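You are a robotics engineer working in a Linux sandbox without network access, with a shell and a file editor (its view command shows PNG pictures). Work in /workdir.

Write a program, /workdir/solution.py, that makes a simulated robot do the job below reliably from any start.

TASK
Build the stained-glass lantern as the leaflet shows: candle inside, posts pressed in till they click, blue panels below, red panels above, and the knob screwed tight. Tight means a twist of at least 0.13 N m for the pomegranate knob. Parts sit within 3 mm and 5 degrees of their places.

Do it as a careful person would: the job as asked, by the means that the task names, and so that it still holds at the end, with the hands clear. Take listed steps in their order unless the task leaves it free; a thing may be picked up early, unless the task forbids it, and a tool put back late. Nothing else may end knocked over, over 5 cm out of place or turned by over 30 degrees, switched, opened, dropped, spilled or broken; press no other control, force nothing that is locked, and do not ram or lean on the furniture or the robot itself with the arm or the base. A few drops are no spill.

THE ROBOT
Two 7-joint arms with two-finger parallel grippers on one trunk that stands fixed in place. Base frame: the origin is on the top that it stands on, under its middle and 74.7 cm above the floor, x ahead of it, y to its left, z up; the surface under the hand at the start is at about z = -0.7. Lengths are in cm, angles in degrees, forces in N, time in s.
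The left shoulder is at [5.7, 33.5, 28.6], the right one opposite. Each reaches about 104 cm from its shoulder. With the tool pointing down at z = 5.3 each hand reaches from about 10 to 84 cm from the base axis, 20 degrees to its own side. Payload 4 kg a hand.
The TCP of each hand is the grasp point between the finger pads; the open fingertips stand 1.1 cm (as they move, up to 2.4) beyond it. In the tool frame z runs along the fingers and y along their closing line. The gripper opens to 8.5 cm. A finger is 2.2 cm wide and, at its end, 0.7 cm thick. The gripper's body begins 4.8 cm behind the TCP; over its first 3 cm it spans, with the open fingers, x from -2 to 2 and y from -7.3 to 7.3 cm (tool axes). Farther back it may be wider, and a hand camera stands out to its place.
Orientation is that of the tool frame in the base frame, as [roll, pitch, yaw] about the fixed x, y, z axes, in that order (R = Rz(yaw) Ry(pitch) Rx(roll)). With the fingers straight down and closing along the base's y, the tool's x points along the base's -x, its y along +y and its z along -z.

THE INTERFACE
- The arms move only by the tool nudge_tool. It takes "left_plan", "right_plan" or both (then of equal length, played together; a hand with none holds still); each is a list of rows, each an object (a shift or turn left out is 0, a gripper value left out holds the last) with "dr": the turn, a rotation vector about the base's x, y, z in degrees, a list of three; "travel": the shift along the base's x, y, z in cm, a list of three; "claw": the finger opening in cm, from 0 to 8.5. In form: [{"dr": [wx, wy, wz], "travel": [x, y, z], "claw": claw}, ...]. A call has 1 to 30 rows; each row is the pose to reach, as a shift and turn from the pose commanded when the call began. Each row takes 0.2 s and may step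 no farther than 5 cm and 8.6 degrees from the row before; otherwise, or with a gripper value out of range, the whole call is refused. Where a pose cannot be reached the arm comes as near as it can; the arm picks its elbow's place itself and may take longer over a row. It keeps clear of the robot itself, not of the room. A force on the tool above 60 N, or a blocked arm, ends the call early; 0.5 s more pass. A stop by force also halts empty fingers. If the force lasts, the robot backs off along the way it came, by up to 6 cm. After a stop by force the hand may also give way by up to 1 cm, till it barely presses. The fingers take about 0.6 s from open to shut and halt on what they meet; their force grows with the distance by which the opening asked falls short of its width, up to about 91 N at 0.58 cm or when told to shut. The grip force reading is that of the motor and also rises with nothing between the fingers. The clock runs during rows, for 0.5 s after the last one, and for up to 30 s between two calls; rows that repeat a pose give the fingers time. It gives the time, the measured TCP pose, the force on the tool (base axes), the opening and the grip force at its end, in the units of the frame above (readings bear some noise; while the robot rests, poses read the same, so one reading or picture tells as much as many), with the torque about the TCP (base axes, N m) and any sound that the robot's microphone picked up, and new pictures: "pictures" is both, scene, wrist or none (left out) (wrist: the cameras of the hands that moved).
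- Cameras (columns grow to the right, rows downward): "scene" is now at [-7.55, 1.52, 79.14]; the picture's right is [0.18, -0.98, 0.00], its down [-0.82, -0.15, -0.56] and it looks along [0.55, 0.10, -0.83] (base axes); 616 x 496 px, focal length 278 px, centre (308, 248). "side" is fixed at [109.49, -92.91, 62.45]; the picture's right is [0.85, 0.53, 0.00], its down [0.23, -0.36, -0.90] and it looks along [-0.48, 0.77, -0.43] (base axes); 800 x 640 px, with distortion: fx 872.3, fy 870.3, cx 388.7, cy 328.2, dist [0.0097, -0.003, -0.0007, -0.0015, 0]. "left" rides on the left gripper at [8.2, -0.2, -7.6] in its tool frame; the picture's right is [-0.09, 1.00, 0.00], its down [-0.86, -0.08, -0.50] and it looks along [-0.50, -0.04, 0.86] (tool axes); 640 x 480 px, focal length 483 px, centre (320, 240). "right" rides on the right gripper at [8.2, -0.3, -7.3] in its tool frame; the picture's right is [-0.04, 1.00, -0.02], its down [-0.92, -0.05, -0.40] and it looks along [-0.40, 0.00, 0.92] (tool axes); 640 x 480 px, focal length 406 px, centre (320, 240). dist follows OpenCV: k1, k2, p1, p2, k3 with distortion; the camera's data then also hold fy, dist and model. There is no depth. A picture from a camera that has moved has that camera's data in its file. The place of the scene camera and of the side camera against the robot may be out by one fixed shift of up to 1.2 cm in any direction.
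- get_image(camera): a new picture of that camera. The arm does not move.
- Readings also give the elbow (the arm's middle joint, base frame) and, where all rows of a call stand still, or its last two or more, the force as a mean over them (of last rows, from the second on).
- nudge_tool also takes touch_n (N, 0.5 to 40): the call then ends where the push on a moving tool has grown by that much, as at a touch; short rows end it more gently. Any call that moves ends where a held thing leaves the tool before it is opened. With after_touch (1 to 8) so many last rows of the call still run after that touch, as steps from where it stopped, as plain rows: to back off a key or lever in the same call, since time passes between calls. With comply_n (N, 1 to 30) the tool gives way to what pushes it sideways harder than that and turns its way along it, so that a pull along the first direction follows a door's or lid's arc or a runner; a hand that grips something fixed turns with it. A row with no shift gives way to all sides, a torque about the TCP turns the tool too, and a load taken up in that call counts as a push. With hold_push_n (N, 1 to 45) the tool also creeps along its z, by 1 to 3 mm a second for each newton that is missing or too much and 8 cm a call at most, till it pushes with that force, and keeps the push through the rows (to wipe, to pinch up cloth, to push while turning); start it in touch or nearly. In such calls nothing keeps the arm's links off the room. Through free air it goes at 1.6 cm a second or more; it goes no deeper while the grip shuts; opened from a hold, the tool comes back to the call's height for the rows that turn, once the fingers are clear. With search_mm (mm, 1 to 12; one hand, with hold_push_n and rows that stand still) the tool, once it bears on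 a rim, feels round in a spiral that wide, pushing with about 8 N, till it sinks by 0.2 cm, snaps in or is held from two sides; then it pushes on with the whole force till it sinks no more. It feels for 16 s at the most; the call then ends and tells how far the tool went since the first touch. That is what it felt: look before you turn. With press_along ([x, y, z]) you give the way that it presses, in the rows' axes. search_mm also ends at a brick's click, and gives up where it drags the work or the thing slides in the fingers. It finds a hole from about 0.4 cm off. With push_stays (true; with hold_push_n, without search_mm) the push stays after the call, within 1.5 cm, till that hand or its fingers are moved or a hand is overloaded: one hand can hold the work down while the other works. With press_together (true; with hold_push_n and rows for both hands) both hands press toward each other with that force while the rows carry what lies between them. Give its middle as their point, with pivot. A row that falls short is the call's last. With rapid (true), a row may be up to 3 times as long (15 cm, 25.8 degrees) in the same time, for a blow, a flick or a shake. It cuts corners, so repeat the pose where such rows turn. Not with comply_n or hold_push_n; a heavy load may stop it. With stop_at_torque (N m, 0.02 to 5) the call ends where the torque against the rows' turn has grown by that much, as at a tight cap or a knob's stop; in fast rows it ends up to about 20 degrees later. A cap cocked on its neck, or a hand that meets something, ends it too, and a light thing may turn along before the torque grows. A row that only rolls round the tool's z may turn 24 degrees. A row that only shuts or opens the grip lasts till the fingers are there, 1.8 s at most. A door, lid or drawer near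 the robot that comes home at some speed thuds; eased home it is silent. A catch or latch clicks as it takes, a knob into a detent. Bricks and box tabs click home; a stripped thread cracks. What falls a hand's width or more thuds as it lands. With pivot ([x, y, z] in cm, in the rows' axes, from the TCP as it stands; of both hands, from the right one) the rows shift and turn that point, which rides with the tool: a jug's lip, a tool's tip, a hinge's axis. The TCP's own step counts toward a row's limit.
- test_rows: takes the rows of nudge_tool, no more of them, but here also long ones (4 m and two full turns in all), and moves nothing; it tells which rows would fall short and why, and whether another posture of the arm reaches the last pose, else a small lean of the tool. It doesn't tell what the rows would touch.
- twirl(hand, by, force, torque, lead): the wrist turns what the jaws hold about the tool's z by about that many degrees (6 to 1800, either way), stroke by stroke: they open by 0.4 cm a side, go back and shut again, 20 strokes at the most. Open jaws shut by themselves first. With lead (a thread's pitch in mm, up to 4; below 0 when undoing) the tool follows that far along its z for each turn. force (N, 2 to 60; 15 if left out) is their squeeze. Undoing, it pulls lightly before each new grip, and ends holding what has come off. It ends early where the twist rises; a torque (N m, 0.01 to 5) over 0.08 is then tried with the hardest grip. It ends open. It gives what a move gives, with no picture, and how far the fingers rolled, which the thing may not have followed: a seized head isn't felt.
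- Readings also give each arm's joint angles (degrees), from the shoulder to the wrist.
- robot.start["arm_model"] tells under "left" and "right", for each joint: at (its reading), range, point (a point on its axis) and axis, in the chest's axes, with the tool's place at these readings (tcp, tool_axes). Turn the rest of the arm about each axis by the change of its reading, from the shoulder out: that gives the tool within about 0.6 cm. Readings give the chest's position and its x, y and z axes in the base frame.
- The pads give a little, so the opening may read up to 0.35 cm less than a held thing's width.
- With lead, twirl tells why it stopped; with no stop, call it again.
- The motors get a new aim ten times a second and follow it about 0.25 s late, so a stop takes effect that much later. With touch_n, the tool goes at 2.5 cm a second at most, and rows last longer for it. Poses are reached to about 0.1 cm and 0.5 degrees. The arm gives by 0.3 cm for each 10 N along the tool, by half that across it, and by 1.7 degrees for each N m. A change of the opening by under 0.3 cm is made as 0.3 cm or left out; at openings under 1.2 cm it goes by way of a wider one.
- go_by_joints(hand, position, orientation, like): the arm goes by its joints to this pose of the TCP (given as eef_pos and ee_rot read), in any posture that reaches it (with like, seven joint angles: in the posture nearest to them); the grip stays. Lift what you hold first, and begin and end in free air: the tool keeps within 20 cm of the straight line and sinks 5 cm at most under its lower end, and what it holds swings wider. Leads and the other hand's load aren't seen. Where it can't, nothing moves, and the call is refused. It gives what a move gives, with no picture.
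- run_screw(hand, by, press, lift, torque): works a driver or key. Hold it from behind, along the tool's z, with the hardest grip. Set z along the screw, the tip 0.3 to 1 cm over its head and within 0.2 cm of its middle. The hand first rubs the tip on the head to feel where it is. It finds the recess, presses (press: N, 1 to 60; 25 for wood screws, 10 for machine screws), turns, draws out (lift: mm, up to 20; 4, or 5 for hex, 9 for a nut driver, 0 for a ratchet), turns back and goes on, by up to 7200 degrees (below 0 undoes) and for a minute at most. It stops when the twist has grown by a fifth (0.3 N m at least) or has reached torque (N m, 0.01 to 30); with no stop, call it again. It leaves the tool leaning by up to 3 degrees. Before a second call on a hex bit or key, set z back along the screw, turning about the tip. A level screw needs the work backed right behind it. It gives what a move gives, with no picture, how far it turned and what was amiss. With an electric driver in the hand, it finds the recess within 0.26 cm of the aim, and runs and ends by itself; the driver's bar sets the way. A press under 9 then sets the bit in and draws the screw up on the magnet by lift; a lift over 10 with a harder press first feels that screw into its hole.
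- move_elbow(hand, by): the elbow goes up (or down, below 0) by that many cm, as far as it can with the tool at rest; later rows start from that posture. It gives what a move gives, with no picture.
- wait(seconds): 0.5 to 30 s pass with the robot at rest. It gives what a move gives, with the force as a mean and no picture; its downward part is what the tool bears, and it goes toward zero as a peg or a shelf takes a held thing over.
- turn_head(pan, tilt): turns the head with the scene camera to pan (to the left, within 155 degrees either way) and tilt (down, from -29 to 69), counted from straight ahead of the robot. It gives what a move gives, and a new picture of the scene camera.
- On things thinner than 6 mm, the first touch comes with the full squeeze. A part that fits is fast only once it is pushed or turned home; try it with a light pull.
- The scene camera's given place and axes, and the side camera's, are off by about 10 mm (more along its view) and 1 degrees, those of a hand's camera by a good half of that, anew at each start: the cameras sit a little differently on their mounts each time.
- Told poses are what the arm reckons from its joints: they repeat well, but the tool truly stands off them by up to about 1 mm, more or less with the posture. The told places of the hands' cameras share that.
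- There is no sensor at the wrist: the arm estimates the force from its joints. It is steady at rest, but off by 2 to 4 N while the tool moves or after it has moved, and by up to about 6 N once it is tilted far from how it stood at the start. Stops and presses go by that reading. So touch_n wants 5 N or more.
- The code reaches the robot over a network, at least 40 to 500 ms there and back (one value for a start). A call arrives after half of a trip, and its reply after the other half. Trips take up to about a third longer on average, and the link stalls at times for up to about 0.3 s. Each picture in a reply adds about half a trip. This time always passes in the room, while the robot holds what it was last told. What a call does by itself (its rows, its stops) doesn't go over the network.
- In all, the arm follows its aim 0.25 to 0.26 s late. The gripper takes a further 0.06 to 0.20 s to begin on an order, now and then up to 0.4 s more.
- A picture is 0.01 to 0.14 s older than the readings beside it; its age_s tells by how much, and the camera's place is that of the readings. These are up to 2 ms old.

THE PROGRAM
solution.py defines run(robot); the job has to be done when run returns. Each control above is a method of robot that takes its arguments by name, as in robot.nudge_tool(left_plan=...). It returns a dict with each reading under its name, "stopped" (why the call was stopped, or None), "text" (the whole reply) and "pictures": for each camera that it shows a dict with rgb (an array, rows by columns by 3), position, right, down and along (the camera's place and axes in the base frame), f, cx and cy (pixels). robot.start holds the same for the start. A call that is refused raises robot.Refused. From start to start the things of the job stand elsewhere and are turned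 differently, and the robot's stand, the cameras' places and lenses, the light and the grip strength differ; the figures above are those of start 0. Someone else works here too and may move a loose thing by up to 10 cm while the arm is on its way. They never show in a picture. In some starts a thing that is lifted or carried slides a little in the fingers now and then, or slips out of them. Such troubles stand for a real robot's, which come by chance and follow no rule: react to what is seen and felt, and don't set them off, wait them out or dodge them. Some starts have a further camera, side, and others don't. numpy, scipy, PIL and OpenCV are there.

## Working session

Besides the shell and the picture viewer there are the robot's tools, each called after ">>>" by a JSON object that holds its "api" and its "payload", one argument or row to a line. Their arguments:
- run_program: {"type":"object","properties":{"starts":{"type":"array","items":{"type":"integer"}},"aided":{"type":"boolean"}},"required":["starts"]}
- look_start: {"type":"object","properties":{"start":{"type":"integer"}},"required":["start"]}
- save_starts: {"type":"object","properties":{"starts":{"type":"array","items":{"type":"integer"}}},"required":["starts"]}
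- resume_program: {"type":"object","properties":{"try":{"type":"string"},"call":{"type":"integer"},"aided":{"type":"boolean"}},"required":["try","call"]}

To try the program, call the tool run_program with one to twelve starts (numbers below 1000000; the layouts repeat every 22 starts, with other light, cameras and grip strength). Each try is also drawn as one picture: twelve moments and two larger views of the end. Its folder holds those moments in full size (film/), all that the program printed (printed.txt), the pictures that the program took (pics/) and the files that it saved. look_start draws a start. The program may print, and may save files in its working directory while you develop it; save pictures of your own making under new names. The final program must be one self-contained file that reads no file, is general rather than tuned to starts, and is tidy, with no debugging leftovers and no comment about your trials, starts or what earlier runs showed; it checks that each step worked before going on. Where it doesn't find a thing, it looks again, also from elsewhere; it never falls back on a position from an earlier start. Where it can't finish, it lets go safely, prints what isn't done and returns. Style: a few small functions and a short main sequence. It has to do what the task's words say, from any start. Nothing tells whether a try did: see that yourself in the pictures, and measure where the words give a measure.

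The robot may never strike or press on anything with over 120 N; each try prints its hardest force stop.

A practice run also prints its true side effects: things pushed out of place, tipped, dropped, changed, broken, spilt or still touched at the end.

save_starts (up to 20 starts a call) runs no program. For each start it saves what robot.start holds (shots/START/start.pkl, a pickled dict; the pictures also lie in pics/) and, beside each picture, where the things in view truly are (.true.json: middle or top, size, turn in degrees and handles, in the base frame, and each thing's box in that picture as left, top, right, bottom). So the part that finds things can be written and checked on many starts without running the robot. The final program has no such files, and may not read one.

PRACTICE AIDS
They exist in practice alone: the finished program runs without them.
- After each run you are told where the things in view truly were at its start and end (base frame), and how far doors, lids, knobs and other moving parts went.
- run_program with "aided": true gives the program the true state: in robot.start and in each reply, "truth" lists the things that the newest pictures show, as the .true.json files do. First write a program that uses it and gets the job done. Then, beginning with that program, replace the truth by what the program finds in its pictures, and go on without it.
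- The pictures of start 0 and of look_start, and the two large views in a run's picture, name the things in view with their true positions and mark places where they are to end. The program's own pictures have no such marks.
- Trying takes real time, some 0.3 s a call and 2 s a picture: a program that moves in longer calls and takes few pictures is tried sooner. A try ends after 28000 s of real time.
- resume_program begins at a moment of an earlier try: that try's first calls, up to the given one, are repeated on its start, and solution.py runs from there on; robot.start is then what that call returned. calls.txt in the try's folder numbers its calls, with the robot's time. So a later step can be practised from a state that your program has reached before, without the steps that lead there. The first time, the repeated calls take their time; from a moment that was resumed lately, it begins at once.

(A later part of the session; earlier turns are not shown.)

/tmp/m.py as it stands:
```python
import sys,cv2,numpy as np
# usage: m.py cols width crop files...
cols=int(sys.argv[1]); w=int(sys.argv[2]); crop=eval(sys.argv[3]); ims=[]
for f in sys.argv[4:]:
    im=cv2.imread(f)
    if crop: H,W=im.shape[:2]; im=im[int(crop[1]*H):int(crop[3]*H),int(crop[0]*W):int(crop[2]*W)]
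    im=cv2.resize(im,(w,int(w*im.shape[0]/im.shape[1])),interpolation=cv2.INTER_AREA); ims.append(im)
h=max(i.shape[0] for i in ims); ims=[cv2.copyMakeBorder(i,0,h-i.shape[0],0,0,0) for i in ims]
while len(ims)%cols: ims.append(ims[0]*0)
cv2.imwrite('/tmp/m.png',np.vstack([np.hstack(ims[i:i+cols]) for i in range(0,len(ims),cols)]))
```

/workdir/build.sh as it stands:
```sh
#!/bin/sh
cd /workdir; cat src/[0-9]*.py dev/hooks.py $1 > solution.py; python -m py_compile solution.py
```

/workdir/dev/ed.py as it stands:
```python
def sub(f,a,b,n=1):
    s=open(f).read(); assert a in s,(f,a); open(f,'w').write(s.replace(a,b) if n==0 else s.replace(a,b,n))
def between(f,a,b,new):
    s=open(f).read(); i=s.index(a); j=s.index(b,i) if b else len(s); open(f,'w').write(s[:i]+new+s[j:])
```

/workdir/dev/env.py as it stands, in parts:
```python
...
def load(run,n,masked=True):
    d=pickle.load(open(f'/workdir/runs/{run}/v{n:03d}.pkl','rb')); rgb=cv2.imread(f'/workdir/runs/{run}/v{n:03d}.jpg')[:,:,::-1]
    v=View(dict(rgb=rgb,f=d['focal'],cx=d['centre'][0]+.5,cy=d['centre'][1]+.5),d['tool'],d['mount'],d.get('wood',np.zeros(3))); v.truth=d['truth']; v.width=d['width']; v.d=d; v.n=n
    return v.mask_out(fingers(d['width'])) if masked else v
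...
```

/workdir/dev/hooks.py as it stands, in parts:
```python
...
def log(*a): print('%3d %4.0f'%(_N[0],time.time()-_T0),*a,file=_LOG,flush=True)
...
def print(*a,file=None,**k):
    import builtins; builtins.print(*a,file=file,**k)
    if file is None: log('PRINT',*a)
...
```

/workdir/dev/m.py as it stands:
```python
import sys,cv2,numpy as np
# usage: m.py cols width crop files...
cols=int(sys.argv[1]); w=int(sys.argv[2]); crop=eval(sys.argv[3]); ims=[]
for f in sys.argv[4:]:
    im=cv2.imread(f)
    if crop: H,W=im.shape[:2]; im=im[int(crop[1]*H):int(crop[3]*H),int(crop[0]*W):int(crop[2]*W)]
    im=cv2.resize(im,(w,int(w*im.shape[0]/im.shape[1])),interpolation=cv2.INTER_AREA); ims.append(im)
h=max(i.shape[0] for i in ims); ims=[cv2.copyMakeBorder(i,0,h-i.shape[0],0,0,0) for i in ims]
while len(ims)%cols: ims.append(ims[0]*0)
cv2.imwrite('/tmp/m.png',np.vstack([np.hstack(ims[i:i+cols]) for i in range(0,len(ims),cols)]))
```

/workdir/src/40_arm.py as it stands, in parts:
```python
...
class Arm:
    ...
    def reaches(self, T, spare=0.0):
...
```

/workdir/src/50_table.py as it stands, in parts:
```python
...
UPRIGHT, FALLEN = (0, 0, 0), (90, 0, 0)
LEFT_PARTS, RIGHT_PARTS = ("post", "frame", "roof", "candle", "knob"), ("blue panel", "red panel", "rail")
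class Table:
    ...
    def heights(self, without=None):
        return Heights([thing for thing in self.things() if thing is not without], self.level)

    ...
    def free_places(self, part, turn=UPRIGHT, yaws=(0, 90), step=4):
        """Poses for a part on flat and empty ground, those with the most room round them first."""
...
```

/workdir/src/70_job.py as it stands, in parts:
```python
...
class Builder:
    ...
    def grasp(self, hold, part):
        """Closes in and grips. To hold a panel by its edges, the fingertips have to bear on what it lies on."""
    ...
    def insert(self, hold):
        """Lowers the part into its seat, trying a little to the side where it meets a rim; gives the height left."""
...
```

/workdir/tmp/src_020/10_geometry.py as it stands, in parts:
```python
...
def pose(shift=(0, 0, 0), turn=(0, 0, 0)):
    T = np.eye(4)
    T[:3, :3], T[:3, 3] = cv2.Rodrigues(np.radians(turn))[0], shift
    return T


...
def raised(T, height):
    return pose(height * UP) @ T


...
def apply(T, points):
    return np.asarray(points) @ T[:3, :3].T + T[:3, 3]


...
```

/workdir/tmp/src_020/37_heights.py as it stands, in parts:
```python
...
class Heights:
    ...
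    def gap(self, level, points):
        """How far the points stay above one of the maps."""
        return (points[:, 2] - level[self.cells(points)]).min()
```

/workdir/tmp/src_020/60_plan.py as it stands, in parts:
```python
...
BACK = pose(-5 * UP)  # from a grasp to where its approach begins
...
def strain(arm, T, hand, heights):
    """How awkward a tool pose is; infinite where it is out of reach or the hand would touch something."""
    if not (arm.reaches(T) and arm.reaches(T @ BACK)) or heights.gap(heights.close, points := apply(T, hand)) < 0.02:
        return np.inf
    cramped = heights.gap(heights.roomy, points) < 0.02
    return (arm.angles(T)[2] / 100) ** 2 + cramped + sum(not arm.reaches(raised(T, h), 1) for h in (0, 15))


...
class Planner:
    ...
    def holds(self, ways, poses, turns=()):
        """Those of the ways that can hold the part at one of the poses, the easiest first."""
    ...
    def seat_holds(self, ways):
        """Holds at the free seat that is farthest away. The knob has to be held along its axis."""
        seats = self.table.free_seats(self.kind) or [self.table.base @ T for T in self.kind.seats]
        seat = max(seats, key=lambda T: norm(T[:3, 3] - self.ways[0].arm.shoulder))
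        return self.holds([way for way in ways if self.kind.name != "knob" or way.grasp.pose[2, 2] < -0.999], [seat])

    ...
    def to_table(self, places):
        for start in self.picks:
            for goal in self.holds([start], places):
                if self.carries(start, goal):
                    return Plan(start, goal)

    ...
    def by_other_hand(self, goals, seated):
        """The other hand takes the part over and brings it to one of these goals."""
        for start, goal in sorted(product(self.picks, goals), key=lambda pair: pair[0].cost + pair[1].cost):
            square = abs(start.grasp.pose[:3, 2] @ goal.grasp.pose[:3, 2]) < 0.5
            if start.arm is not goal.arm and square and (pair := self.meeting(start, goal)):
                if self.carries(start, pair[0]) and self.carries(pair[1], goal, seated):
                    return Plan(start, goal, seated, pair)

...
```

```bash
cd /workdir && export OMP_NUM_THREADS=1 OPENBLAS_NUM_THREADS=1; python - <<'E'
import sys; sys.path.insert(0,'dev')
from ed import *
between('src/60_plan.py','    def to_better_place','    def slid','''    def places_for(self, ways, *how):
        """Free places from which the part can be taken in one of these ways."""
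        return list(islice((T for T in self.table.free_places(self.part, *how) if self.holds(ways, [T])), 60 * bool(ways)))

    def to_better_place(self):
        """Stands the part where it can be taken for its seat; failing that, lays it where it can be raised."""
        ways = self.seat_holds(self.ways) if self.picks else []
        standing = self.places_for(ways[:3]) if self.kind.name != "post" else []
        if plan := self.to_table(standing) or self.by_other_hand(self.holds(self.takers, standing[:12]), False):
            return plan
        if self.kind.name in RIGHT_PARTS:
            return self.lay_down()
        slanting = [way for way in ways + self.holds(self.ways, standing[:30]) if -0.8 < way.grasp.pose[2, 2] < -0.6]
        return self.to_table(self.places_for(slanting[:8], FALLEN, range(0, 360, 45)))

    def lay_down(self):
        return self.to_table(self.table.free_places(self.part, FALLEN, (-120, -90, -60))[:60])

''')
E
python dev/mock2.py post 23 24 27 36 43 > tmp/m0.txt & (python dev/mock2.py knob 24 27 36;python dev/mock2.py candle 27 36) > tmp/m1.txt; wait; cat tmp/m[01].txt | sed 's/yaw.*top dir//'
```

```text
23 [50.52 14.90 1.29]  -141 | U relay(l post [51. 15.]->[50. 32.]) l50 3s
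23 [48.52 9.27 1.29]  -163 | U relay(l post [49.  9.]->[34.  8.]) l50 3s
23 [48.66 27.70 1.29]  56 | U l50 1s
23 [49.33 7.18 1.29]  172 | U r40 1s
24 [44.31 23.52 1.75]  -130 | U l50 1s
24 [44.68 41.90 1.75]  136 | U l40 1s
24 [42.20 22.20 1.75]  109 | U l50 1s
24 [46.08 28.78 1.75]  179 | U relay(l post [46. 29.]->[34. -4.]) l40 3s
27 [44.94 23.29 1.71]  112 | U relay(l knob [42. 39.]->[38. 16.]) l40 3s
27 [44.57 31.36 1.71]  89 | U l40 1s
27 [41.94 16.03 1.71]  118 | U relay(l post [42. 16.]->[38. 12.]) l50 3s
27 [47.10 39.39 1.71]  47 | U !VIEWS1 relay(l post [47. 39.]->[38. 28.]) l40 3s
36 [53.48 20.33 0.83]  -169 | relay(r post [53. 20.]->[38. 32.]) U l50 3s
36 [55.18 23.97 0.83]  -134 | l50 1s
36 [49.80 28.86 0.83]  -143 | relay(r post [50. 29.]->[38. 32.]) U l50 4s
36 [50.91 36.85 0.83]  115 | l40 1s
43 [45.83 8.95 1.12]  -157 | U relay(l post [46.  9.]->[50. 12.]) l40 3s
43 [58.42 25.59 1.12]  -21 | U relay(l post [58. 26.]->[58. 36.]) l50 3s
43 [50.91 14.07 1.12]  161 | U r50 !HIT-6.1[33.90 20.06 6.38] yaw -19.4 tilt 140.0 1s
43 [58.02 21.88 1.12]  52 | U relay(l post [58. 22.]->[58. 36.]) l50 3s
24 [31.95 39.14 2.14]  139 | U relay(l knob [32. 39.]->[34. 40.]) relay(l knob [34. 40.]->[50. 40.]) l 22s
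24 [31.15 38.59 2.14]  -84 | U relay(l knob [31. 39.]->[50. 40.]) l 4s
24 [34.11 36.45 2.14]  128 | U relay(l knob [34. 36.]->[50. 36.]) l 4s
24 [30.97 37.94 2.14]  -113 | FAIL no knob is found where a hand can take it 0s
27 [41.22 36.22 2.12]  -141 | U relay(l knob [41. 36.]->[42. 36.]) relay(l knob [42. 36.]->[38. 24.]) r 31s
27 [40.57 38.08 2.12]  -27 | U relay(l knob [41. 38.]->[54. 16.]) relay(l knob [54. 16.]->[54. 16.]) relay(l knob [54. 16.]->[54. 16.]) relay(l knob [54. 16.]->[54. 16.]) relay(l knob [54. 16.]->[54. 16.]) 21s
27 [43.75 38.46 2.12]  18 | U relay(l knob [44. 38.]->[54. 16.]) relay(l knob [54. 16.]->[54. 16.]) relay(l knob [54. 16.]->[54. 16.]) relay(l knob [54. 16.]->[54. 16.]) relay(l knob [54. 16.]->[54. 16.]) 21s
27 [40.33 39.42 2.12]  -45 | U relay(l knob [40. 39.]->[54. 16.]) relay(l knob [54. 16.]->[54. 16.]) relay(l knob [54. 16.]->[54. 16.]) relay(l knob [54. 16.]->[54. 16.]) relay(l knob [54. 16.]->[54. 16.]) 21s
36 [51.46 12.89 1.21]  132 | relay(l knob [51. 13.]->[50. 16.]) l 4s
36 [50.36 14.81 1.21]  -97 | relay(l knob [50. 15.]->[50. 16.]) relay(l knob [50. 16.]->[46. 24.]) l 23s
36 [50.85 14.05 1.21]  158 | relay(r knob [51. 14.]->[50. 16.]) l 4s
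36 [51.70 15.08 1.21]  170 | relay(r knob [52. 15.]->[50. 16.]) l 4s
27 [36.46 40.43 2.51]  139 | U l40 1s
27 [35.66 39.88 2.51]  -84 | U l40 1s
27 [38.62 37.75 2.51]  128 | U l40 1s
27 [35.48 39.24 2.51]  -113 | U l40 !HIT-1.6[31.99 31.16 6.84] yaw -113.4 tilt 130.0 1s
36 [40.35 22.80 0.86]  -141 | relay(l candle [40. 23.]->[38. 40.]) relay(l candle [38. 40.]->[34. 40.]) l 26s
36 [39.70 24.66 1.57]  -27 | relay(l candle [40. 25.]->[34. 40.]) l40 20s
36 [42.88 25.03 1.57]  18 | FAIL no candle is found where a hand can take it 0s
36 [39.46 25.99 1.57]  -45 | l50 !HIT-3.6[44.98 20.42 6.76] yaw -45.3 tilt 140.0 1s
```

```bash
cd /workdir && export OMP_NUM_THREADS=1 OPENBLAS_NUM_THREADS=1; python - <<'E'
import sys; sys.path.insert(0,'dev')
from ed import *
sub('src/60_plan.py','''    if not (arm.reaches(T) and arm.reaches(T @ BACK)) or heights.gap(heights.close, points := apply(T, hand)) < 0.02:
        return np.inf
    cramped = heights.gap(heights.roomy, points) < 0.02
''','''    if not all(arm.reaches(P) and heights.gap(heights.close, apply(P, hand)) > 0.02 for P in (T, T @ BACK)):
        return np.inf
    cramped = heights.gap(heights.roomy, apply(T, hand)) < 0.02
''')
E
python dev/mock.py 23 24 27 > tmp/m0.txt & python dev/mock.py 32 39 43 > tmp/m1.txt; wait; cat tmp/m[01].txt; ./build.sh
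cat > dev/s.sh <<'E'
#!/bin/sh
# summary of a run's log
grep -E "RELAY|SLIDE|HANDOVER|PRINT|TROUBLE|review|stock|TORQUE|stops so far|thud|crack|out of reach|REFUSED" runs/$1/log.txt | sed 's/review \[[0-9, ]*\]/review/' | grep -v "TROUBLE in \(advance\|carry\)" | cut -c1-${2:-230} | head -${3:-30}
E
chmod +x dev/s.sh
```

```text
23 U l30 l20 l20 l l r r r r r r rH[-3.2  2.1  0. ]>[-0.8  0.   2. ]90 rH[-3.2  2.1  0. ]>[0.8 0.  2. ]90 r r r r l10 l20 r 37s
24 U l l10 l l l r r r r r20 r r r r r r r l l l 34s
27 U l l10 l10 l10 l r r r r r r10 r relay(r rail [ 23. -35.]->[ 30. -40.]) r r r r r l10 l20 relay(l knob [42. 39.]->[42. 24.]) r 41s
32 U l l l l l r r r r r r r relay(r rail [ 54. -15.]->[ 38. -24.]) r r r r r l l l 36s
39 U l10 l l l l r r r r r l r rH[3.1 2.1 0. ]>[-1.5  0.   2. ]90 r r r r l l l 35s
43 U l l10 l l l r r r r r r r relay(r rail [ 20. -41.]->[ 34. -40.]) r r r r r l l10 l 37s
```

>>> {"api": "run_program", "payload": {
  "starts": [44,49,50,61],
  "aided": true
}}

```text
start 44: the program ran to its end; ended at 1344 s after 622 calls; force stops 0; side effects: none; picture: runs/023_start44/film.png
truly, at the start (base frame, cm): lantern base middle [57.4, 6.8, 0.7], turned 35.0 degrees; lantern candle middle [30.4, 42.4, 1.7], turned -156.0 degrees; blue lattice panel middle [64.3, -15.7, 3.3], turned -88.0 degrees; red lattice panel middle [48.7, -25.9, 3.3], turned 82.0 degrees; cross rail middle [43.3, -12.1, 0.6], turned -54.0 degrees; blue lattice panel middle [59.4, -14.3, 3.3], turned -100.0 degrees; red lattice panel middle [61.5, -26.4, 3.3], turned -94.0 degrees; cross rail middle [25.4, -21.5, -0.1], turned 96.0 degrees; blue lattice panel middle [64.3, -28.3, 3.3], turned 82.0 degrees; red lattice panel middle [50.6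, -13.3, 3.3], turned -98.0 degrees; cross rail middle [32.6, -11.0, -0.1], turned 95.0 degrees; blue lattice panel middle [51.7, -28.2, 3.3], turned -96.0 degrees; red lattice panel middle [55.5, -15.8, 3.3], turned -99.0 degrees; cross rail middle [30.0, -23.4, -0.1], turned 112.0 degrees; top frame middle [59.3, 33.9, 0.7], turned -14.0 degrees; lantern roof middle [62.5, 51.3, 2.9], turned 149.0 degrees
truly, at the end (base frame, cm): lantern base middle [46.0, 8.0, 0.7], turned 3.0 degrees; lantern candle middle [46.0, 8.0, 3.1], turned 106.0 degrees; blue lattice panel middle [51.0, 8.2, 5.4], turned -87.0 degrees; red lattice panel middle [45.7, 12.8, 13.1], turned 3.0 degrees; cross rail middle [50.9, 8.3, 9.3], turned 93.0 degrees; blue lattice panel middle [41.1, 7.7, 5.4], turned -87.0 degrees; red lattice panel middle [41.2, 7.6, 13.1], turned -87.0 degrees; cross rail middle [46.3, 3.0, 9.3], turned -177.0 degrees; blue lattice panel middle [45.8, 12.9, 5.4], turned 3.0 degrees; red lattice panel middle [51.0, 8.2, 13.1], turned -87.0 degrees; cross rail middle [41.2, 7.7, 9.3], turned 93.0 degrees; blue lattice panel middle [46.3, 3.1, 5.4], turned -177.0 degrees; red lattice panel middle [46.3, 3.1, 13.1], turned -176.0 degrees; cross rail middle [45.7, 12.9, 9.3], turned 3.0 degrees; top frame middle [46.0, 8.0, 17.1], turned -87.0 degrees; lantern roof middle [46.0, 8.0, 20.1], turned 92.0 degrees
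Looking again: the hand missed the candle
The lantern is built.
calls 622 wall 1594

start 49: the program ran to its end; ended at 1902 s after 757 calls; force stops 0; side effects: none; picture: runs/023_start49/film.png
truly, at the start (base frame, cm): lantern base middle [56.1, -8.0, 1.4], turned 176.0 degrees; lantern candle middle [36.7, 39.2, 3.3], turned 138.0 degrees; blue lattice panel middle [49.2, -27.5, 4.2], turned -104.0 degrees; red lattice panel middle [63.5, -42.1, 4.2], turned -87.0 degrees; cross rail middle [23.2, -35.5, 0.5], turned 117.0 degrees; blue lattice panel middle [46.8, -43.0, 4.2], turned -87.0 degrees; red lattice panel middle [57.9, -42.4, 4.2], turned -87.0 degrees; cross rail middle [34.6, -38.0, 1.3], turned 103.0 degrees; blue lattice panel middle [50.5, -41.5, 4.2], turned -86.0 degrees; red lattice panel middle [61.2, -27.3, 4.2], turned -84.0 degrees; cross rail middle [24.9, -47.0, 0.5], turned -82.0 degrees; blue lattice panel middle [43.7, -27.9, 4.2], turned 101.0 degrees; red lattice panel middle [55.7, -29.9, 4.2], turned -91.0 degrees; cross rail middle [37.5, -28.5, 1.3], turned -104.0 degrees; top frame middle [56.5, 13.3, 1.4], turned 120.0 degrees; lantern roof middle [62.7, 36.7, 3.9], turned 38.0 degrees
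truly, at the end (base frame, cm): lantern base middle [56.0, -7.9, 1.4], turned 176.0 degrees; lantern candle middle [56.0, -7.9, 3.9], turned 92.0 degrees; blue lattice panel middle [61.2, -8.4, 6.4], turned -94.0 degrees; red lattice panel middle [61.2, -8.3, 14.6], turned 86.0 degrees; cross rail middle [50.9, -7.6, 10.5], turned -94.0 degrees; blue lattice panel middle [55.6, -13.1, 6.4], turned -4.0 degrees; red lattice panel middle [56.4, -2.7, 14.6], turned -4.0 degrees; cross rail middle [55.6, -13.1, 10.5], turned 176.0 degrees; blue lattice panel middle [50.9, -7.6, 6.4], turned 86.0 degrees; red lattice panel middle [55.6, -13.1, 14.6], turned 176.0 degrees; cross rail middle [56.5, -2.7, 10.5], turned -5.0 degrees; blue lattice panel middle [56.4, -2.8, 6.4], turned -4.0 degrees; red lattice panel middle [50.9, -7.5, 14.6], turned 86.0 degrees; cross rail middle [61.2, -8.3, 10.5], turned -94.0 degrees; top frame middle [56.0, -7.9, 18.8], turned 175.0 degrees; lantern roof middle [56.0, -7.9, 21.9], turned -6.0 degrees
Looking again: a part slipped from the right hand
Looking again: the hand missed the rail
Looking again: a part slipped from the right hand
The lantern is built.
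calls 757 wall 2199

start 50: the program ran to its end; ended at 1959 s after 857 calls; force stops 0; side effects: none; picture: runs/023_start50/film.png
truly, at the start (base frame, cm): lantern base middle [56.9, -11.1, 0.6], turned -100.0 degrees; lantern candle middle [47.6, 32.2, 2.4], turned 30.0 degrees; blue lattice panel middle [68.7, -32.1, 3.3], turned -98.0 degrees; red lattice panel middle [58.1, -30.7, 3.3], turned 84.0 degrees; cross rail middle [38.9, -32.9, -0.2], turned 97.0 degrees; blue lattice panel middle [59.5, -42.8, 3.3], turned -112.0 degrees; red lattice panel middle [62.4, -44.5, 3.3], turned -100.0 degrees; cross rail middle [46.9, -31.2, 0.5], turned 79.0 degrees; blue lattice panel middle [52.0, -42.6, 3.3], turned -100.0 degrees; red lattice panel middle [62.5, -32.1, 3.3], turned -105.0 degrees; cross rail middle [43.3, -53.4, -0.2], turned 23.0 degrees; blue lattice panel middle [52.0, -30.4, 3.3], turned -106.0 degrees; red lattice panel middle [69.8, -43.8, 3.3], turned 91.0 degrees; cross rail middle [42.7, -39.7, 0.5], turned -98.0 degrees; top frame middle [60.5, 13.0, 0.6], turned -113.0 degrees; lantern roof middle [69.2, 26.8, 3.0], turned -147.0 degrees
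truly, at the end (base frame, cm): lantern base middle [56.3, -10.6, 0.6], turned -120.0 degrees; lantern candle middle [56.3, -10.6, 3.0], turned -12.0 degrees; blue lattice panel middle [60.5, -13.1, 5.4], turned -120.0 degrees; red lattice panel middle [52.0, -8.2, 13.1], turned 60.0 degrees; cross rail middle [52.0, -8.2, 9.2], turned -120.0 degrees; blue lattice panel middle [52.0, -8.2, 5.4], turned -120.0 degrees; red lattice panel middle [58.7, -6.3, 13.1], turned 150.0 degrees; cross rail middle [58.7, -6.3, 9.2], turned -30.0 degrees; blue lattice panel middle [53.8, -14.9, 5.4], turned 150.0 degrees; red lattice panel middle [53.8, -14.9, 13.1], turned 150.0 degrees; cross rail middle [53.8, -14.9, 9.2], turned -30.0 degrees; blue lattice panel middle [58.7, -6.4, 5.4], turned 150.0 degrees; red lattice panel middle [60.6, -13.0, 13.1], turned -120.0 degrees; cross rail middle [60.5, -13.1, 9.2], turned -120.0 degrees; top frame middle [56.3, -10.6, 17.1], turned -121.0 degrees; lantern roof middle [56.3, -10.6, 20.0], turned 148.0 degrees
Looking again: the candle is not where it was
Looking again: the candle is not where it was
Looking again: the candle is not where it was
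Looking again: the candle does not sit in its place
The lantern is built.
calls 856 wall 2461

start 61: the program ran to its end; ended at 2468 s after 1144 calls; force stops 1, the hardest at 73 N; side effects: lantern rail2 on the floor; picture: runs/023_start61/film.png
truly, at the start (base frame, cm): lantern base middle [50.3, 0.5, 1.2], turned -159.0 degrees; lantern candle middle [30.7, 34.8, 3.0], turned 84.0 degrees; blue lattice panel middle [66.9, -22.5, 3.8], turned -93.0 degrees; red lattice panel middle [65.0, -34.1, 3.8], turned -111.0 degrees; cross rail middle [34.7, -20.8, 0.3], turned -141.0 degrees; blue lattice panel middle [53.1, -32.9, 3.8], turned -88.0 degrees; red lattice panel middle [61.7, -22.7, 3.8], turned -93.0 degrees; cross rail middle [48.5, -43.3, 0.3], turned 9.0 degrees; blue lattice panel middle [56.5, -22.6, 3.8], turned -96.0 degrees; red lattice panel middle [57.7, -33.6, 3.8], turned -95.0 degrees; cross rail middle [42.9, -33.6, 1.1], turned -133.0 degrees; blue lattice panel middle [50.9, -18.3, 3.8], turned -99.0 degrees; red lattice panel middle [61.8, -34.6, 3.8], turned -96.0 degrees; cross rail middle [20.3, -25.7, 0.3], turned -157.0 degrees; top frame middle [53.8, 25.7, 1.1], turned -167.0 degrees; lantern roof middle [57.0, 40.0, 3.6], turned -100.0 degrees
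truly, at the end (base frame, cm): lantern base middle [50.4, 0.7, 1.2], turned -161.0 degrees; lantern candle middle [50.4, 0.7, 3.5], turned 102.0 degrees; blue lattice panel middle [48.8, 5.4, 5.9], turned -161.0 degrees; red lattice panel middle [65.0, -34.1, 3.8], turned -111.0 degrees; cross rail middle [55.1, 2.3, 9.8], turned -70.0 degrees; blue lattice panel middle [45.8, -0.9, 5.9], turned -70.0 degrees; red lattice panel middle [61.7, -22.7, 3.8], turned -93.0 degrees; cross rail middle [52.1, -3.9, 9.8], turned 19.0 degrees; blue lattice panel middle [52.1, -3.9, 5.9], turned -161.0 degrees; red lattice panel middle [57.7, -33.6, 3.8], turned -95.0 degrees; cross rail middle [92.6, 19.2, -73.7], turned -9.0 degrees; blue lattice panel middle [55.1, 2.3, 5.9], turned -71.0 degrees; red lattice panel middle [61.8, -34.6, 3.8], turned -96.0 degrees; cross rail middle [48.9, 5.3, 9.8], turned -161.0 degrees; top frame middle [53.8, 25.7, 1.1], turned -167.0 degrees; lantern roof middle [57.0, 40.0, 3.6], turned -100.0 degrees
Looking again: the left arm could not get to [55.  1. 14.]
Looking again: no rail is found where a hand can take it
Looking again: the rail would not go in
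Looking again: no rail is found where a hand can take it
Looking again: no rail is found where a hand can take it
Looking again: no rail is found where a hand can take it
Looking again: no rail is found where a hand can take it
Looking again: no rail is found where a hand can take it
Looking again: no rail is found where a hand can take it
Looking again: no rail is found where a hand can take it
Looking again: no rail is found where a hand can take it
Not done: rail, red panel, frame, roof, knob
calls 1144 wall 3013
```

```bash
cd /workdir && for s in 44 49 50; do echo == $s; dev/s.sh 023_start$s; done; echo == 61; dev/s.sh 023_start61 260 20
```

```text
== 44
 72  241 stock 21 5 base [57.34 6.82 -0.61] y35.0 t0.0 size 0.997
 80  271   plan left base RELAY grasp [0.00 4.04 3.80] y-0.0 t0.0 open 6.7 from [57.34 6.79 -0.61] y35.1 t0.0 to [46.00 8.00 -0.61] y11.1 t0.0
 97  299 PRINT Looking again: the hand missed the candle
136  377   review missing {} base [46.04 7.99 -0.61] y10.7 t0.0 [('candle', '[25.29 47.92 -0.61] y1.9 t0.0')]
615 1586   TORQUE 0.30
622 1594 PRINT The lantern is built.
622 1594 PRINT calls 622 wall 1594
== 49
 74  267 stock 21 5 base [56.12 -7.96 0.02] y86.3 t0.0 size 1.054
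200  524 PRINT Looking again: a part slipped from the right hand
241  631   review missing {} base [56.04 -7.93 0.02] y86.1 t0.0 [('blue panel', '[50.56 -41.58 4.26] y94.5 t0.0')]
405  951   plan right rail RELAY grasp [-0.94 0.00 2.06] y180.0 t30.0 open 3.2 from [23.24 -35.60 0.62] y116.7 t0.0 to [38.00 -32.00 1.38] y-90.0 t0.0
410  957 PRINT Looking again: the hand missed the rail
446 1052   review missing {} base [56.01 -7.92 0.02] y86.1 t0.0 [('rail', '[14.30 -32.52 0.62] y119.1 t0.0')]
453 1081   plan right rail RELAY grasp [-4.37 0.00 1.95] y180.0 t40.0 open 3.2 from [14.25 -32.56 0.62] y120.0 t0.0 to [38.00 -32.00 1.38] y-90.0 t0.0
537 1265 PRINT Looking again: a part slipped from the right hand
578 1368   review missing {} base [56.03 -7.92 0.02] y86.1 t0.0 [('red panel', '[51.64 -29.98 2.28] y88.3 t89.8')]
606 1456   plan right red panel SEAT HANDOVER grasp [-3.37 1.44 0.00] y180.0 t90.0 open 7.8 from [51.63 -29.99 2.19] y-91.8 t90.0 to [50.84 -7.58 14.60] y86.2 t0.0
692 1646   plan left knob RELAY grasp [0.00 0.00 2.66] y180.0 t0.0 open 4.8 from [41.68 38.77 0.78] y-177.9 t0.0 to [42.00 24.00 0.78] y180.0 t0.0
750 2190   TORQUE 0.54
757 2199 PRINT The lantern is built.
757 2199 PRINT calls 757 wall 2199
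== 50
 73  264 stock 21 5 base [56.92 -11.22 -0.73] y80.0 t0.0 size 1.001
 77  285   TROUBLE in inspect the candle is not where it was
 77  285 PRINT Looking again: the candle is not where it was
118  376   review missing {} base [56.90 -11.19 -0.73] y80.0 t0.0 [('candle', '[47.63 32.13 -0.01] y1.7 t0.0')]
126  404   TROUBLE in inspect the candle is not where it was
126  404 PRINT Looking again: the candle is not where it was
167  503   review missing {} base [56.92 -11.19 -0.73] y80.0 t0.0 [('candle', '[47.65 32.12 -0.01] y1.3 t0.0')]
171  524   TROUBLE in inspect the candle is not where it was
171  524 PRINT Looking again: the candle is not where it was
212  620   review missing {} base [56.91 -11.18 -0.73] y80.0 t0.0 [('candle', '[47.64 32.11 -0.01] y16.6 t0.0')]
246  709   TROUBLE in check_seat the candle does not sit in its place
248  711 PRINT Looking again: the candle does not sit in its place
265  738 REFUSED go_by_joints it found no way there; nothing moved
278  749     r  {} [20.9, -35.98, 38.28] F [-1.2, -0.5, 0.5] w 8.53 0.1 right hand out of reach, approached as far as the arm can: row 2 (row 2: the arm would meet the robot's body; short by 2.3 cm and 0.0 degrees)
288  757     r  {} [29.11, -8.19, 38.2] F [-1.6, 2.0, 0.9] w 8.53 0.0 right hand out of reach, approached as far as the arm can: row 2 (row 2: the arm would meet the robot's body; short by 0.7 cm and 0.0 degrees)
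289  812   review missing {'candle': 1} base [56.29 -10.57 -0.73] y78.8 t0.0 []
317  904   review missing {} base [56.29 -10.57 -0.73] y78.8 t0.0 [('candle', '[55.58 -10.10 1.85] y45.8 t48.2')]
822 2315   TORQUE 0.04
836 2384   TORQUE 0.14
849 2450   TORQUE 0.20
856 2461 PRINT The lantern is built.
856 2461 PRINT calls 856 wall 2461
== 61
 72  265 stock 21 5 base [50.30 0.58 -0.23] y20.9 t0.0 size 1.004
281  705   plan right rail SEAT HANDOVER grasp [-3.14 2.09 0.00] y-170.0 t90.0 open 3.1 from [42.89 -33.51 1.06] y-132.6 t90.0 to [54.87 2.30 9.78] y110.9 t0.0
403  903     l  {} [55.91, 1.06, 19.13] F [-3.6, 2.1, 4.9] w 1.11 50.7 stops so far: 1, the hardest at 73 N / stopped in row 8: the force on the tool passed its limit at 73 N (the readings are from after the stop); the commanded pose is now the measured one
403  903 PRINT Looking again: the left arm could not get to [55.  1. 14.]
404  904     l  {'touch_n': 6} [55.92, 1.07, 19.13] F [-1.1, 0.4, 2.3] w 1.11 50.8 stops so far: 1, the hardest at 73 N / stopped in row 3: touch
405  906     l  {} [56.07, 1.07, 19.13] F [0.3, 0.9, -0.5] w 2.63 0.2 stops so far: 1, the hardest at 73 N
447 1018   review missing {} base [50.25 0.55 -0.23] y20.8 t0.0 [('rail', '[66.59 -34.93 1.89] y85.7 t86.9')]
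451 1039     r go_by_joints {'hand': 'right', 'position': [34.0, -50.0, 40.0], 'orientation': [180.0, 0.0, 10.000000000000002], 'like': [-32, 1, 0, 89, 0, 90, 42]} [34.0, -50.05, 39.95] F [-0.8, 0.0, 0.6] w 8.51 0.0 stops so far: 1, the hardest at 73 N
455 1047 PRINT Looking again: no rail is found where a hand can take it
470 1070     r go_by_joints {'hand': 'right', 'position': [34.0, -50.0, 40.0], 'orientation': [180.0, 0.0, 10.000000000000002], 'like': [-32, 1, 0, 89, 0, 90, 42]} [34.02, -50.02, 39.97] F [0.4, 0.4, 0.1] w 8.51 0.1 stops so far: 1, the hardest at 73 N
498 1172   review missing {} base [50.27 0.55 -0.23] y20.8 t0.0 [('rail', '[20.27 -25.74 0.34] y23.3 t0.0'), ('rail', '[50.42 -5.81 3.13] y19.7 t66.5')]
504 1202     r  {'touch_n': 7} [34.75, -20.78, 2.35] F [-0.2, 0.1, 1.1] w 3.15 0.0 stops so far: 1, the hardest at 73 N
505 1203     r  {} [34.74, -20.79, 2.34] F [-0.1, -0.7, 0.7] w 1.15 51.0 stops so far: 1, the hardest at 73 N
513 1221     r  {'touch_n': 6} [54.89, 2.38, 20.47] F [-0.7, -0.8, 2.0] w 1.11 51.0 stops so far: 1, the hardest at 73 N / stopped in row 4: touch
520 1232     r  {'touch_n': 6} [54.91, 2.37, 20.44] F [-0.5, -0.9, 2.0] w 1.11 50.8 stops so far: 1, the hardest at 73 N / stopped in row 4: touch
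527 1244     r  {'touch_n': 6} [54.92, 2.3, 20.47] F [0.6, -1.5, 1.6] w 1.11 50.8 stops so far: 1, the hardest at 73 N / stopped in row 4: touch
534 1255     r  {'touch_n': 6} [55.02, 2.42, 20.48] F [-0.4, -0.5, 3.1] w 1.11 50.1 stops so far: 1, the hardest at 73 N / stopped in row 4: touch
541 1266     r  {'touch_n': 6} [54.78, 2.55, 20.47] F [-0.7, -0.6, 2.2] w 1.11 50.5 stops so far: 1, the hardest at 73 N / stopped in row 4: touch
548 1277     r  {'touch_n': 6} [54.77, 2.37, 20.45] F [-1.0, -0.8, 1.4] w 1.11 51.2 stops so far: 1, the hardest at 73 N / stopped in row 4: touch
555 1289     r  {'touch_n': 6} [54.97, 2.32, 20.46] F [-0.6, -0.6, 2.3] w 1.11 50.9 stops so far: 1, the hardest at 73 N / stopped in row 5: touch
```

```bash
cd /workdir && awk '($1>=73 && $1<=78) || ($1>=212 && $1<=248) || ($1>=317 && $1<=345)' runs/023_start50/log.txt | sed 's/review \[[0-9, ]*\]/review/'| cut -c1-200; ls runs/023_start50/o[0-3]*; 
```

```text
 73  264 stock 21 5 base [56.92 -11.22 -0.73] y80.0 t0.0 size 1.001
 73  264 ADVANCE base [-20   1  12  88   0  90  42] [-68   4 -39  87   2  90  39]
 73  264 ADVANCE candle [-20   1  12  88   0  90  42] [-68   4 -39  87   2  90  39]
 77  285   TROUBLE in inspect the candle is not where it was
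 77  285   fit inspect 0.35 d[ 0.09 -0.01 -0.  ] r[-0.   0.   0.3] [0.35 0.35 0.34]
 77  285   TROUBLE in advance the candle is not where it was
 77  285 PRINT Looking again: the candle is not where it was
212  620   review missing {} base [56.91 -11.18 -0.73] y80.0 t0.0 [('candle', '[47.64 32.11 -0.01] y16.6 t0.0')]
212  620 ADVANCE candle [ 38   4 -35  99  29  69 -77] [-68   4 -39  87   2  90  39]
216  644   fit inspect 0.39 d[ 0.09 -0.02 -0.01] r[0. 0. 0.] [0.38 0.38 0.38]
216  644   plan left candle SEAT grasp [0.31 0.00 4.94] y180.0 t10.0 open 5.4 from [47.73 32.12 -0.01] y-163.4 t0.0 to [56.91 -11.18 0.54] y140.0 t0.0
218  648     l  {'touch_n': 7} [47.35, 31.99, 4.99] F [-0.8, -0.3, 0.6] w 5.44 0.1 
219  650     l  {} [47.36, 31.99, 5.0] F [-0.6, -0.6, 0.7] w 3.33 65.9 
223  658      true in hand [ 0.17  0.   -1.33] tilt 2
225  660      true in hand [ 0.19 -0.01 -1.34] tilt 1
225  660   fit sight 0.34 d[-0.07 -0.    0.5 ] r[-0.  0. -0.] [0.33 0.3  0.25]
225  660   fit sight 0.73 d[-0.01  0.02 -0.  ] r[-0.   0.  -0.1] [0.73 0.73 0.73]
227  663     l  {'touch_n': 6} [56.55, -10.9, 8.38] F [-0.1, -0.2, 1.7] w 3.33 65.8 stopped in row 5: touch
227  663    left [-0.02  0.02  2.32] of 2.2
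228  666     l  {'touch_n': 15} [56.86, -11.14, 8.24] F [-0.8, 0.5, 1.1] w 3.33 65.1 stopped in row 12: touch
229  672     l  {'touch_n': 28} [57.17, -11.34, 7.48] F [-2.8, 0.9, 0.9] w 3.33 66.7 stopped in row 22: touch
230  678     l  {'touch_n': 40} [57.21, -11.73, 7.27] F [-2.1, 1.2, 0.3] w 3.37 65.5 stopped in row 23: touch
233  682      true in hand [ 0.88 -0.15 -0.46] tilt 21
235  684      true in hand [ 0.84 -0.11 -0.49] tilt 20
235  684   fit sight 0.26 d[ 0.03  0.   -0.25] r[ 0. -0. -0.] [0.18 0.14 0.1 ]
235  684   fit sight 0.74 d[ 0.36  0.44 -0.  ] r[-0.  0. -1.] [0.42 0.36 0.21]
237  687     l  {'touch_n': 6} [56.2, -10.51, 8.13] F [-0.5, -1.1, 1.0] w 3.37 66.2 stopped in row 5: touch
237  687    left [-0.02 -0.02  2.33] of 2.2
238  690     l  {'touch_n': 15} [56.31, -10.62, 8.08] F [-0.4, -1.3, 1.7] w 3.37 65.9 stopped in row 10: touch
239  696     l  {'touch_n': 28} [57.13, -11.38, 7.35] F [-0.8, -1.0, 0.9] w 3.33 65.9 stopped in row 24: touch
240  702     l  {'touch_n': 40} [57.65, -11.85, 6.45] F [-2.2, 0.0, 28.4] w 3.33 66.3 
241  704     l  {} [57.69, -11.83, 6.43] F [-0.3, -1.2, 0.2] w 5.41 0.1 
246  709   TROUBLE in check_seat the candle does not sit in its place
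246  709   fit check_seat 0.08 d[-0.    0.   -0.13] r[-0.1 -0.1  0. ] 
247  710     l  {} [59.8, -4.32, 13.39] F [-0.4, -0.4, 0.2] w 5.41 0.1 
248  711   TROUBLE in carry_out the candle does not sit in its place
248  711   TROUBLE in advance the candle does not sit in its place
248  711 PRINT Looking again: the candle does not sit in its place
317  904   review missing {} base [56.29 -10.57 -0.73] y78.8 t0.0 [('candle', '[55.58 -10.10 1.85] y45.8 t48.2')]
317  904 ADVANCE candle [ 10  -3 -60 104  24  68 -73] [  52    5   92   89  175  -91 -130]
324  939     r go_by_joints {'hand': 'right', 'position': [34.0, -50.0, 40.0], 'orientation': [180.0, 0.0, 10.000000000000002], 'like': [-32, 1, 0, 89, 0, 90, 42]} [34.04, -49.99, 40.0] F [-2.1, 0.4, 
328  944   fit inspect 0.70 d[ 0.04 -0.12 -0.18] r[-3.1 -0.  -3.3] [0.7  0.69 0.69]
328  944   plan right candle SEAT grasp [0.31 0.00 4.94] y180.0 t10.0 open 5.4 from [55.57 -10.04 1.64] y169.4 t45.1 to [56.29 -10.57 0.54] y-161.2 t0.0
330  948     r  {'touch_n': 7} [58.0, -12.29, 5.31] F [0.5, -0.9, 0.5] w 5.41 0.0 
331  949     r  {} [58.0, -12.3, 5.29] F [0.4, -1.0, 0.6] w 3.33 66.0 
335  955      true in hand [-0.02 -0.06  0.16] tilt 2
337  957      true in hand [ 0.01 -0.06  0.19] tilt 2
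337  957   fit sight 0.76 d[ 0.01  0.   -0.27] r[-0.  -0.1 -0. ] [0.48 0.46 0.43]
337  957   fit sight 0.77 d[ 0.04  0.02 -0.  ] r[-0. -0. -0.] [0.77 0.77 0.77]
339  961     r  {'touch_n': 6} [56.09, -10.59, 5.36] F [0.0, 0.9, 1.0] w 3.33 65.5 stopped in row 16: touch
339  961    left [0.02 0.   0.16] of 2.2
340  963     r  {'touch_n': 15} [56.06, -10.58, 5.35] F [-0.6, 0.7, 0.8] w 3.33 66.1 stopped in row 7: touch
341  966     r  {'touch_n': 28} [56.05, -10.6, 5.34] F [-1.8, 0.2, 1.5] w 3.33 65.6 stopped in row 12: touch
342  966     r  {} [56.15, -10.59, 5.32] F [-0.1, -0.3, 0.0] w 5.41 0.0 
runs/023_start50/o075_inspect.jpg
runs/023_start50/o077_inspect.jpg
runs/023_start50/o124_inspect.jpg
runs/023_start50/o126_inspect.jpg
runs/023_start50/o169_inspect.jpg
runs/023_start50/o171_inspect.jpg
runs/023_start50/o214_inspect.jpg
runs/023_start50/o216_inspect.jpg
runs/023_start50/o223_sight.jpg
runs/023_start50/o225_sight.jpg
runs/023_start50/o233_sight.jpg
runs/023_start50/o235_sight.jpg
runs/023_start50/o244_check_seat.jpg
runs/023_start50/o246_check_seat.jpg
runs/023_start50/o326_inspect.jpg
runs/023_start50/o328_inspect.jpg
runs/023_start50/o335_sight.jpg
runs/023_start50/o337_sight.jpg
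runs/023_start50/o345_check_seat.jpg
runs/023_start50/o347_check_seat.jpg
runs/023_start50/o350_inspect.jpg
runs/023_start50/o352_inspect.jpg
runs/023_start50/o359_sight.jpg
runs/023_start50/o361_sight.jpg
runs/023_start50/o368_check_seat.jpg
runs/023_start50/o370_check_seat.jpg
runs/023_start50/o372_inspect.jpg
runs/023_start50/o374_inspect.jpg
runs/023_start50/o381_sight.jpg
runs/023_start50/o383_sight.jpg
runs/023_start50/o391_check_seat.jpg
runs/023_start50/o393_check_seat.jpg
runs/023_start50/o395_inspect.jpg
runs/023_start50/o397_inspect.jpg
```

```bash
cd /workdir && awk '($1>=281 && $1<=406)' runs/023_start61/log.txt | sed 's/review \[[0-9, ]*\]/review/'| cut -c1-200 | head -60;  awk '($1>=395 && $1<=406)' runs/023_start61/log.txt | cut -c1-200
```

```text
281  703   fit inspect 0.65 d[ 0.05  0.   -0.11] r[90. -0. -0.] [0.55 0.53 0.53]
281  705   plan right rail SEAT HANDOVER grasp [-3.14 2.09 0.00] y-170.0 t90.0 open 3.1 from [42.89 -33.51 1.06] y-132.6 t90.0 to [54.87 2.30 9.78] y110.9 t0.0
283  710     r  {'touch_n': 7} [45.02, -31.21, 3.16] F [-0.5, 0.0, 1.8] w 3.15 0.1 
284  711     r  {} [45.03, -31.2, 3.17] F [-0.4, 0.0, 2.2] w 1.11 50.6 
294  736     l  {'touch_n': 7} [41.91, 1.09, 33.66] F [1.9, 1.1, 1.0] w 3.15 0.1 
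295  737     l  {'touch_n': 7} [41.97, 0.74, 33.27] F [-1.1, 1.8, 1.2] w 3.15 0.1 
296  739     l  {} [41.98, 0.75, 33.26] F [-0.8, 2.2, 1.1] w 1.11 50.6 
297  741     r  {} [47.25, -0.59, 33.84] F [-1.2, -1.7, 1.2] w 3.11 0.0 
299  744   fit hand_over 0.60 d[ 0.03 -0.07 -0.08] r[ 0.  -0.5 -0.1] [0.54]
303  756      true in hand [-0.08  0.08  0.08] tilt 90
305  757      true in hand [-0.08 -0.   -0.01] tilt 90
305  758   fit sight 0.37 d[-0.  0. -0.] r[-0. -0.  0.] [0.32 0.26 0.25]
305  758   fit sight 0.68 d[ 0.1   0.07 -0.  ] r[-0. -0. -0.] [0.68 0.68 0.32]
307  763     l  {'touch_n': 6} [55.47, 0.94, 19.4] F [1.1, 0.5, 1.7] w 1.11 50.8 stopped in row 11: touch
307  763    left [-0.01 -0.04  7.56] of 8.5
310  766      true in hand [-0.05  0.06  0.02] tilt 90
312  768      true in hand [-0.1  -0.   -0.03] tilt 90
312  769   fit sight 0.39 d[-0.  0. -0.] r[-0. -0.  0.] [0.32 0.26 0.23]
312  769   fit sight 0.68 d[-0.01 -0.03 -0.  ] r[-0. -0.  0.] [0.68 0.68 0.68]
314  773     l  {'touch_n': 6} [55.53, 0.95, 19.36] F [0.8, -0.7, 2.3] w 1.11 51.4 stopped in row 10: touch
314  773    left [0.05 0.   7.52] of 8.5
317  776      true in hand [-0.12  0.09  0.04] tilt 90
319  778      true in hand [-0.08  0.03  0.05] tilt 90
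319  779   fit sight 0.43 d[ 0. -0. -0.] r[ 0. -0. -0.] [0.37 0.27 0.27]
319  779   fit sight 0.65 d[0.02 0.01 0.  ] r[-0. -0.  0.] [0.65 0.65 0.65]
321  783     l  {'touch_n': 6} [55.47, 1.06, 19.36] F [-0.6, 0.7, 1.1] w 1.11 50.7 stopped in row 10: touch
321  783    left [ 0.02 -0.02  7.52] of 8.5
324  787      true in hand [-0.06  0.04  0.05] tilt 90
326  789      true in hand [-0.14  0.1   0.06] tilt 90
326  789   fit sight 0.41 d[ 0. -0.  0.] r[ 0. -0. -0.] [0.33 0.25 0.25]
326  789   fit sight 0.66 d[-0.03 -0.    0.  ] r[-0.  -0.  -0.1] [0.66 0.66 0.66]
328  794     l  {'touch_n': 6} [55.4, 0.87, 19.36] F [0.6, -0.5, 1.4] w 1.11 50.8 stopped in row 10: touch
328  794    left [ 0.04 -0.05  7.52] of 8.5
331  797      true in hand [-0.07  0.05 -0.  ] tilt 90
333  799      true in hand [-0.09  0.02  0.06] tilt 90
333  800   fit sight 0.42 d[-0. -0. -0.] r[ 0. -0. -0.] [0.35 0.28 0.25]
333  800   fit sight 0.69 d[ 0.01 -0.01 -0.  ] r[-0. -0. -0.] [0.69 0.69 0.69]
335  804     l  {'touch_n': 6} [55.56, 0.93, 19.33] F [-0.4, -0.7, 2.6] w 1.11 50.5 stopped in row 9: touch
335  804    left [0.04 0.09 7.49] of 8.5
338  807      true in hand [-0.14  0.08  0.05] tilt 90
340  809      true in hand [-0.12  0.02  0.05] tilt 90
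340  810   fit sight 0.40 d[ 0.  0. -0.] r[-0. -0.  0.] [0.31 0.27 0.25]
340  810   fit sight 0.67 d[0.01 0.   0.  ] r[-0. -0.  0.] [0.67 0.67 0.67]
342  813     l  {'touch_n': 6} [55.66, 1.04, 19.38] F [2.3, -0.3, 4.0] w 1.11 51.1 stopped in row 9: touch
342  813    left [0.06 0.03 7.54] of 8.5
345  817      true in hand [-0.1   0.08  0.06] tilt 90
347  819      true in hand [-0.12  0.1   0.  ] tilt 90
347  819   fit sight 0.44 d[ 0. -0. -0.] r[ 0. -0. -0.] [0.36 0.27 0.27]
347  819   fit sight 0.67 d[ 0.01  0.02 -0.  ] r[-0. -0. -0.] [0.67 0.67 0.67]
349  824     l  {'touch_n': 6} [55.38, 1.01, 19.35] F [0.1, -1.5, 3.3] w 1.11 51.1 stopped in row 10: touch
349  824    left [ 0.07 -0.05  7.51] of 8.5
352  827      true in hand [-0.06  0.03  0.08] tilt 90
354  829      true in hand [-0.13  0.1   0.05] tilt 90
354  829   fit sight 0.41 d[ 0. -0. -0.] r[ 0. -0. -0.] [0.32 0.27 0.26]
354  829   fit sight 0.67 d[-0.01 -0.   -0.  ] r[-0. -0.  0.] [0.67 0.67 0.67]
356  834     l  {'touch_n': 6} [55.44, 0.75, 19.62] F [-0.4, -0.2, 2.4] w 1.11 50.6 stopped in row 8: touch
356  834    left [ 0.04 -0.06  7.79] of 8.5
359  837      true in hand [-0.13  0.05 -0.  ] tilt 90
361  839      true in hand [-0.14  0.05  0.08] tilt 90
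361  840   fit sight 0.39 d[-0. -0. -0.] r[ 0. -0. -0.] [0.32 0.26 0.24]
396  889      true in hand [-0.11  0.03  0.02] tilt 90
396  890   fit sight 0.40 d[ 0.  0. -0.] r[-0. -0.  0.] [0.31 0.26 0.25]
396  890   fit sight 0.68 d[-0.  0. -0.] r[-0. -0. -0.] [0.68 0.68 0.68]
398  895     l  {'touch_n': 6} [55.81, 1.08, 19.38] F [0.7, -1.3, 1.1] w 1.11 50.7 stopped in row 12: touch
398  895    left [0.08 0.01 7.55] of 8.5
400  897     r  {} [34.03, -50.0, 40.01] F [0.0, 0.5, 0.8] w 3.11 0.3 
403  903     l  {} [55.91, 1.06, 19.13] F [-3.6, 2.1, 4.9] w 1.11 50.7 stops so far: 1, the hardest at 73 N / stopped in row 8: the force on the tool passed its limit at 73 N (the readings are from af
403  903   TROUBLE in carry_out the left arm could not get to [55.  1. 14.]
403  903   TROUBLE in advance the left arm could not get to [55.  1. 14.]
403  903 PRINT Looking again: the left arm could not get to [55.  1. 14.]
404  904     l  {'touch_n': 6} [55.92, 1.07, 19.13] F [-1.1, 0.4, 2.3] w 1.11 50.8 stops so far: 1, the hardest at 73 N / stopped in row 3: touch
405  906     l  {} [56.07, 1.07, 19.13] F [0.3, 0.9, -0.5] w 2.63 0.2 stops so far: 1, the hardest at 73 N
```

```bash
cd /workdir && ls runs/023_start61/o2[78]*; python dev/m.py 3 600 None runs/023_start50/o{075_inspect,077_inspect,225_sight}.jpg runs/023_start61/o{279_inspect,281_inspect,305_sight}.jpg; python - <<'E'
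import pickle
print([x for x in pickle.load(open('/workdir/runs/023_start61/v279.pkl','rb'))['truth'] if 'rail' in x['name']])
E
```

```text
runs/023_start61/o275_check_seat.jpg
runs/023_start61/o277_check_seat.jpg
runs/023_start61/o279_inspect.jpg
runs/023_start61/o281_inspect.jpg
[{'name': 'cross rail', 'centre': [34.7, -20.8, 0.3], 'size': [8.8, 1.1, 1.1], 'yaw': -141.0, 'tilt': 0, 'foot_top_z': [-0.3, 0.9]}, {'name': 'cross rail', 'centre': [48.5, -43.3, 0.3], 'size': [8.8, 1.1, 1.1], 'yaw': 9.0, 'tilt': 90, 'foot_top_z': [-0.3, 0.9]}, {'name': 'cross rail', 'centre': [42.9, -33.6, 1.1], 'size': [8.8, 1.1, 1.1], 'yaw': -133.0, 'tilt': 0, 'foot_top_z': [0.5, 1.6]}, {'name': 'cross rail', 'centre': [20.3, -25.7, 0.3], 'size': [8.8, 1.1, 1.1], 'yaw': -157.0, 'tilt': 0, 'foot_top_z': [-0.3, 0.9]}]
```

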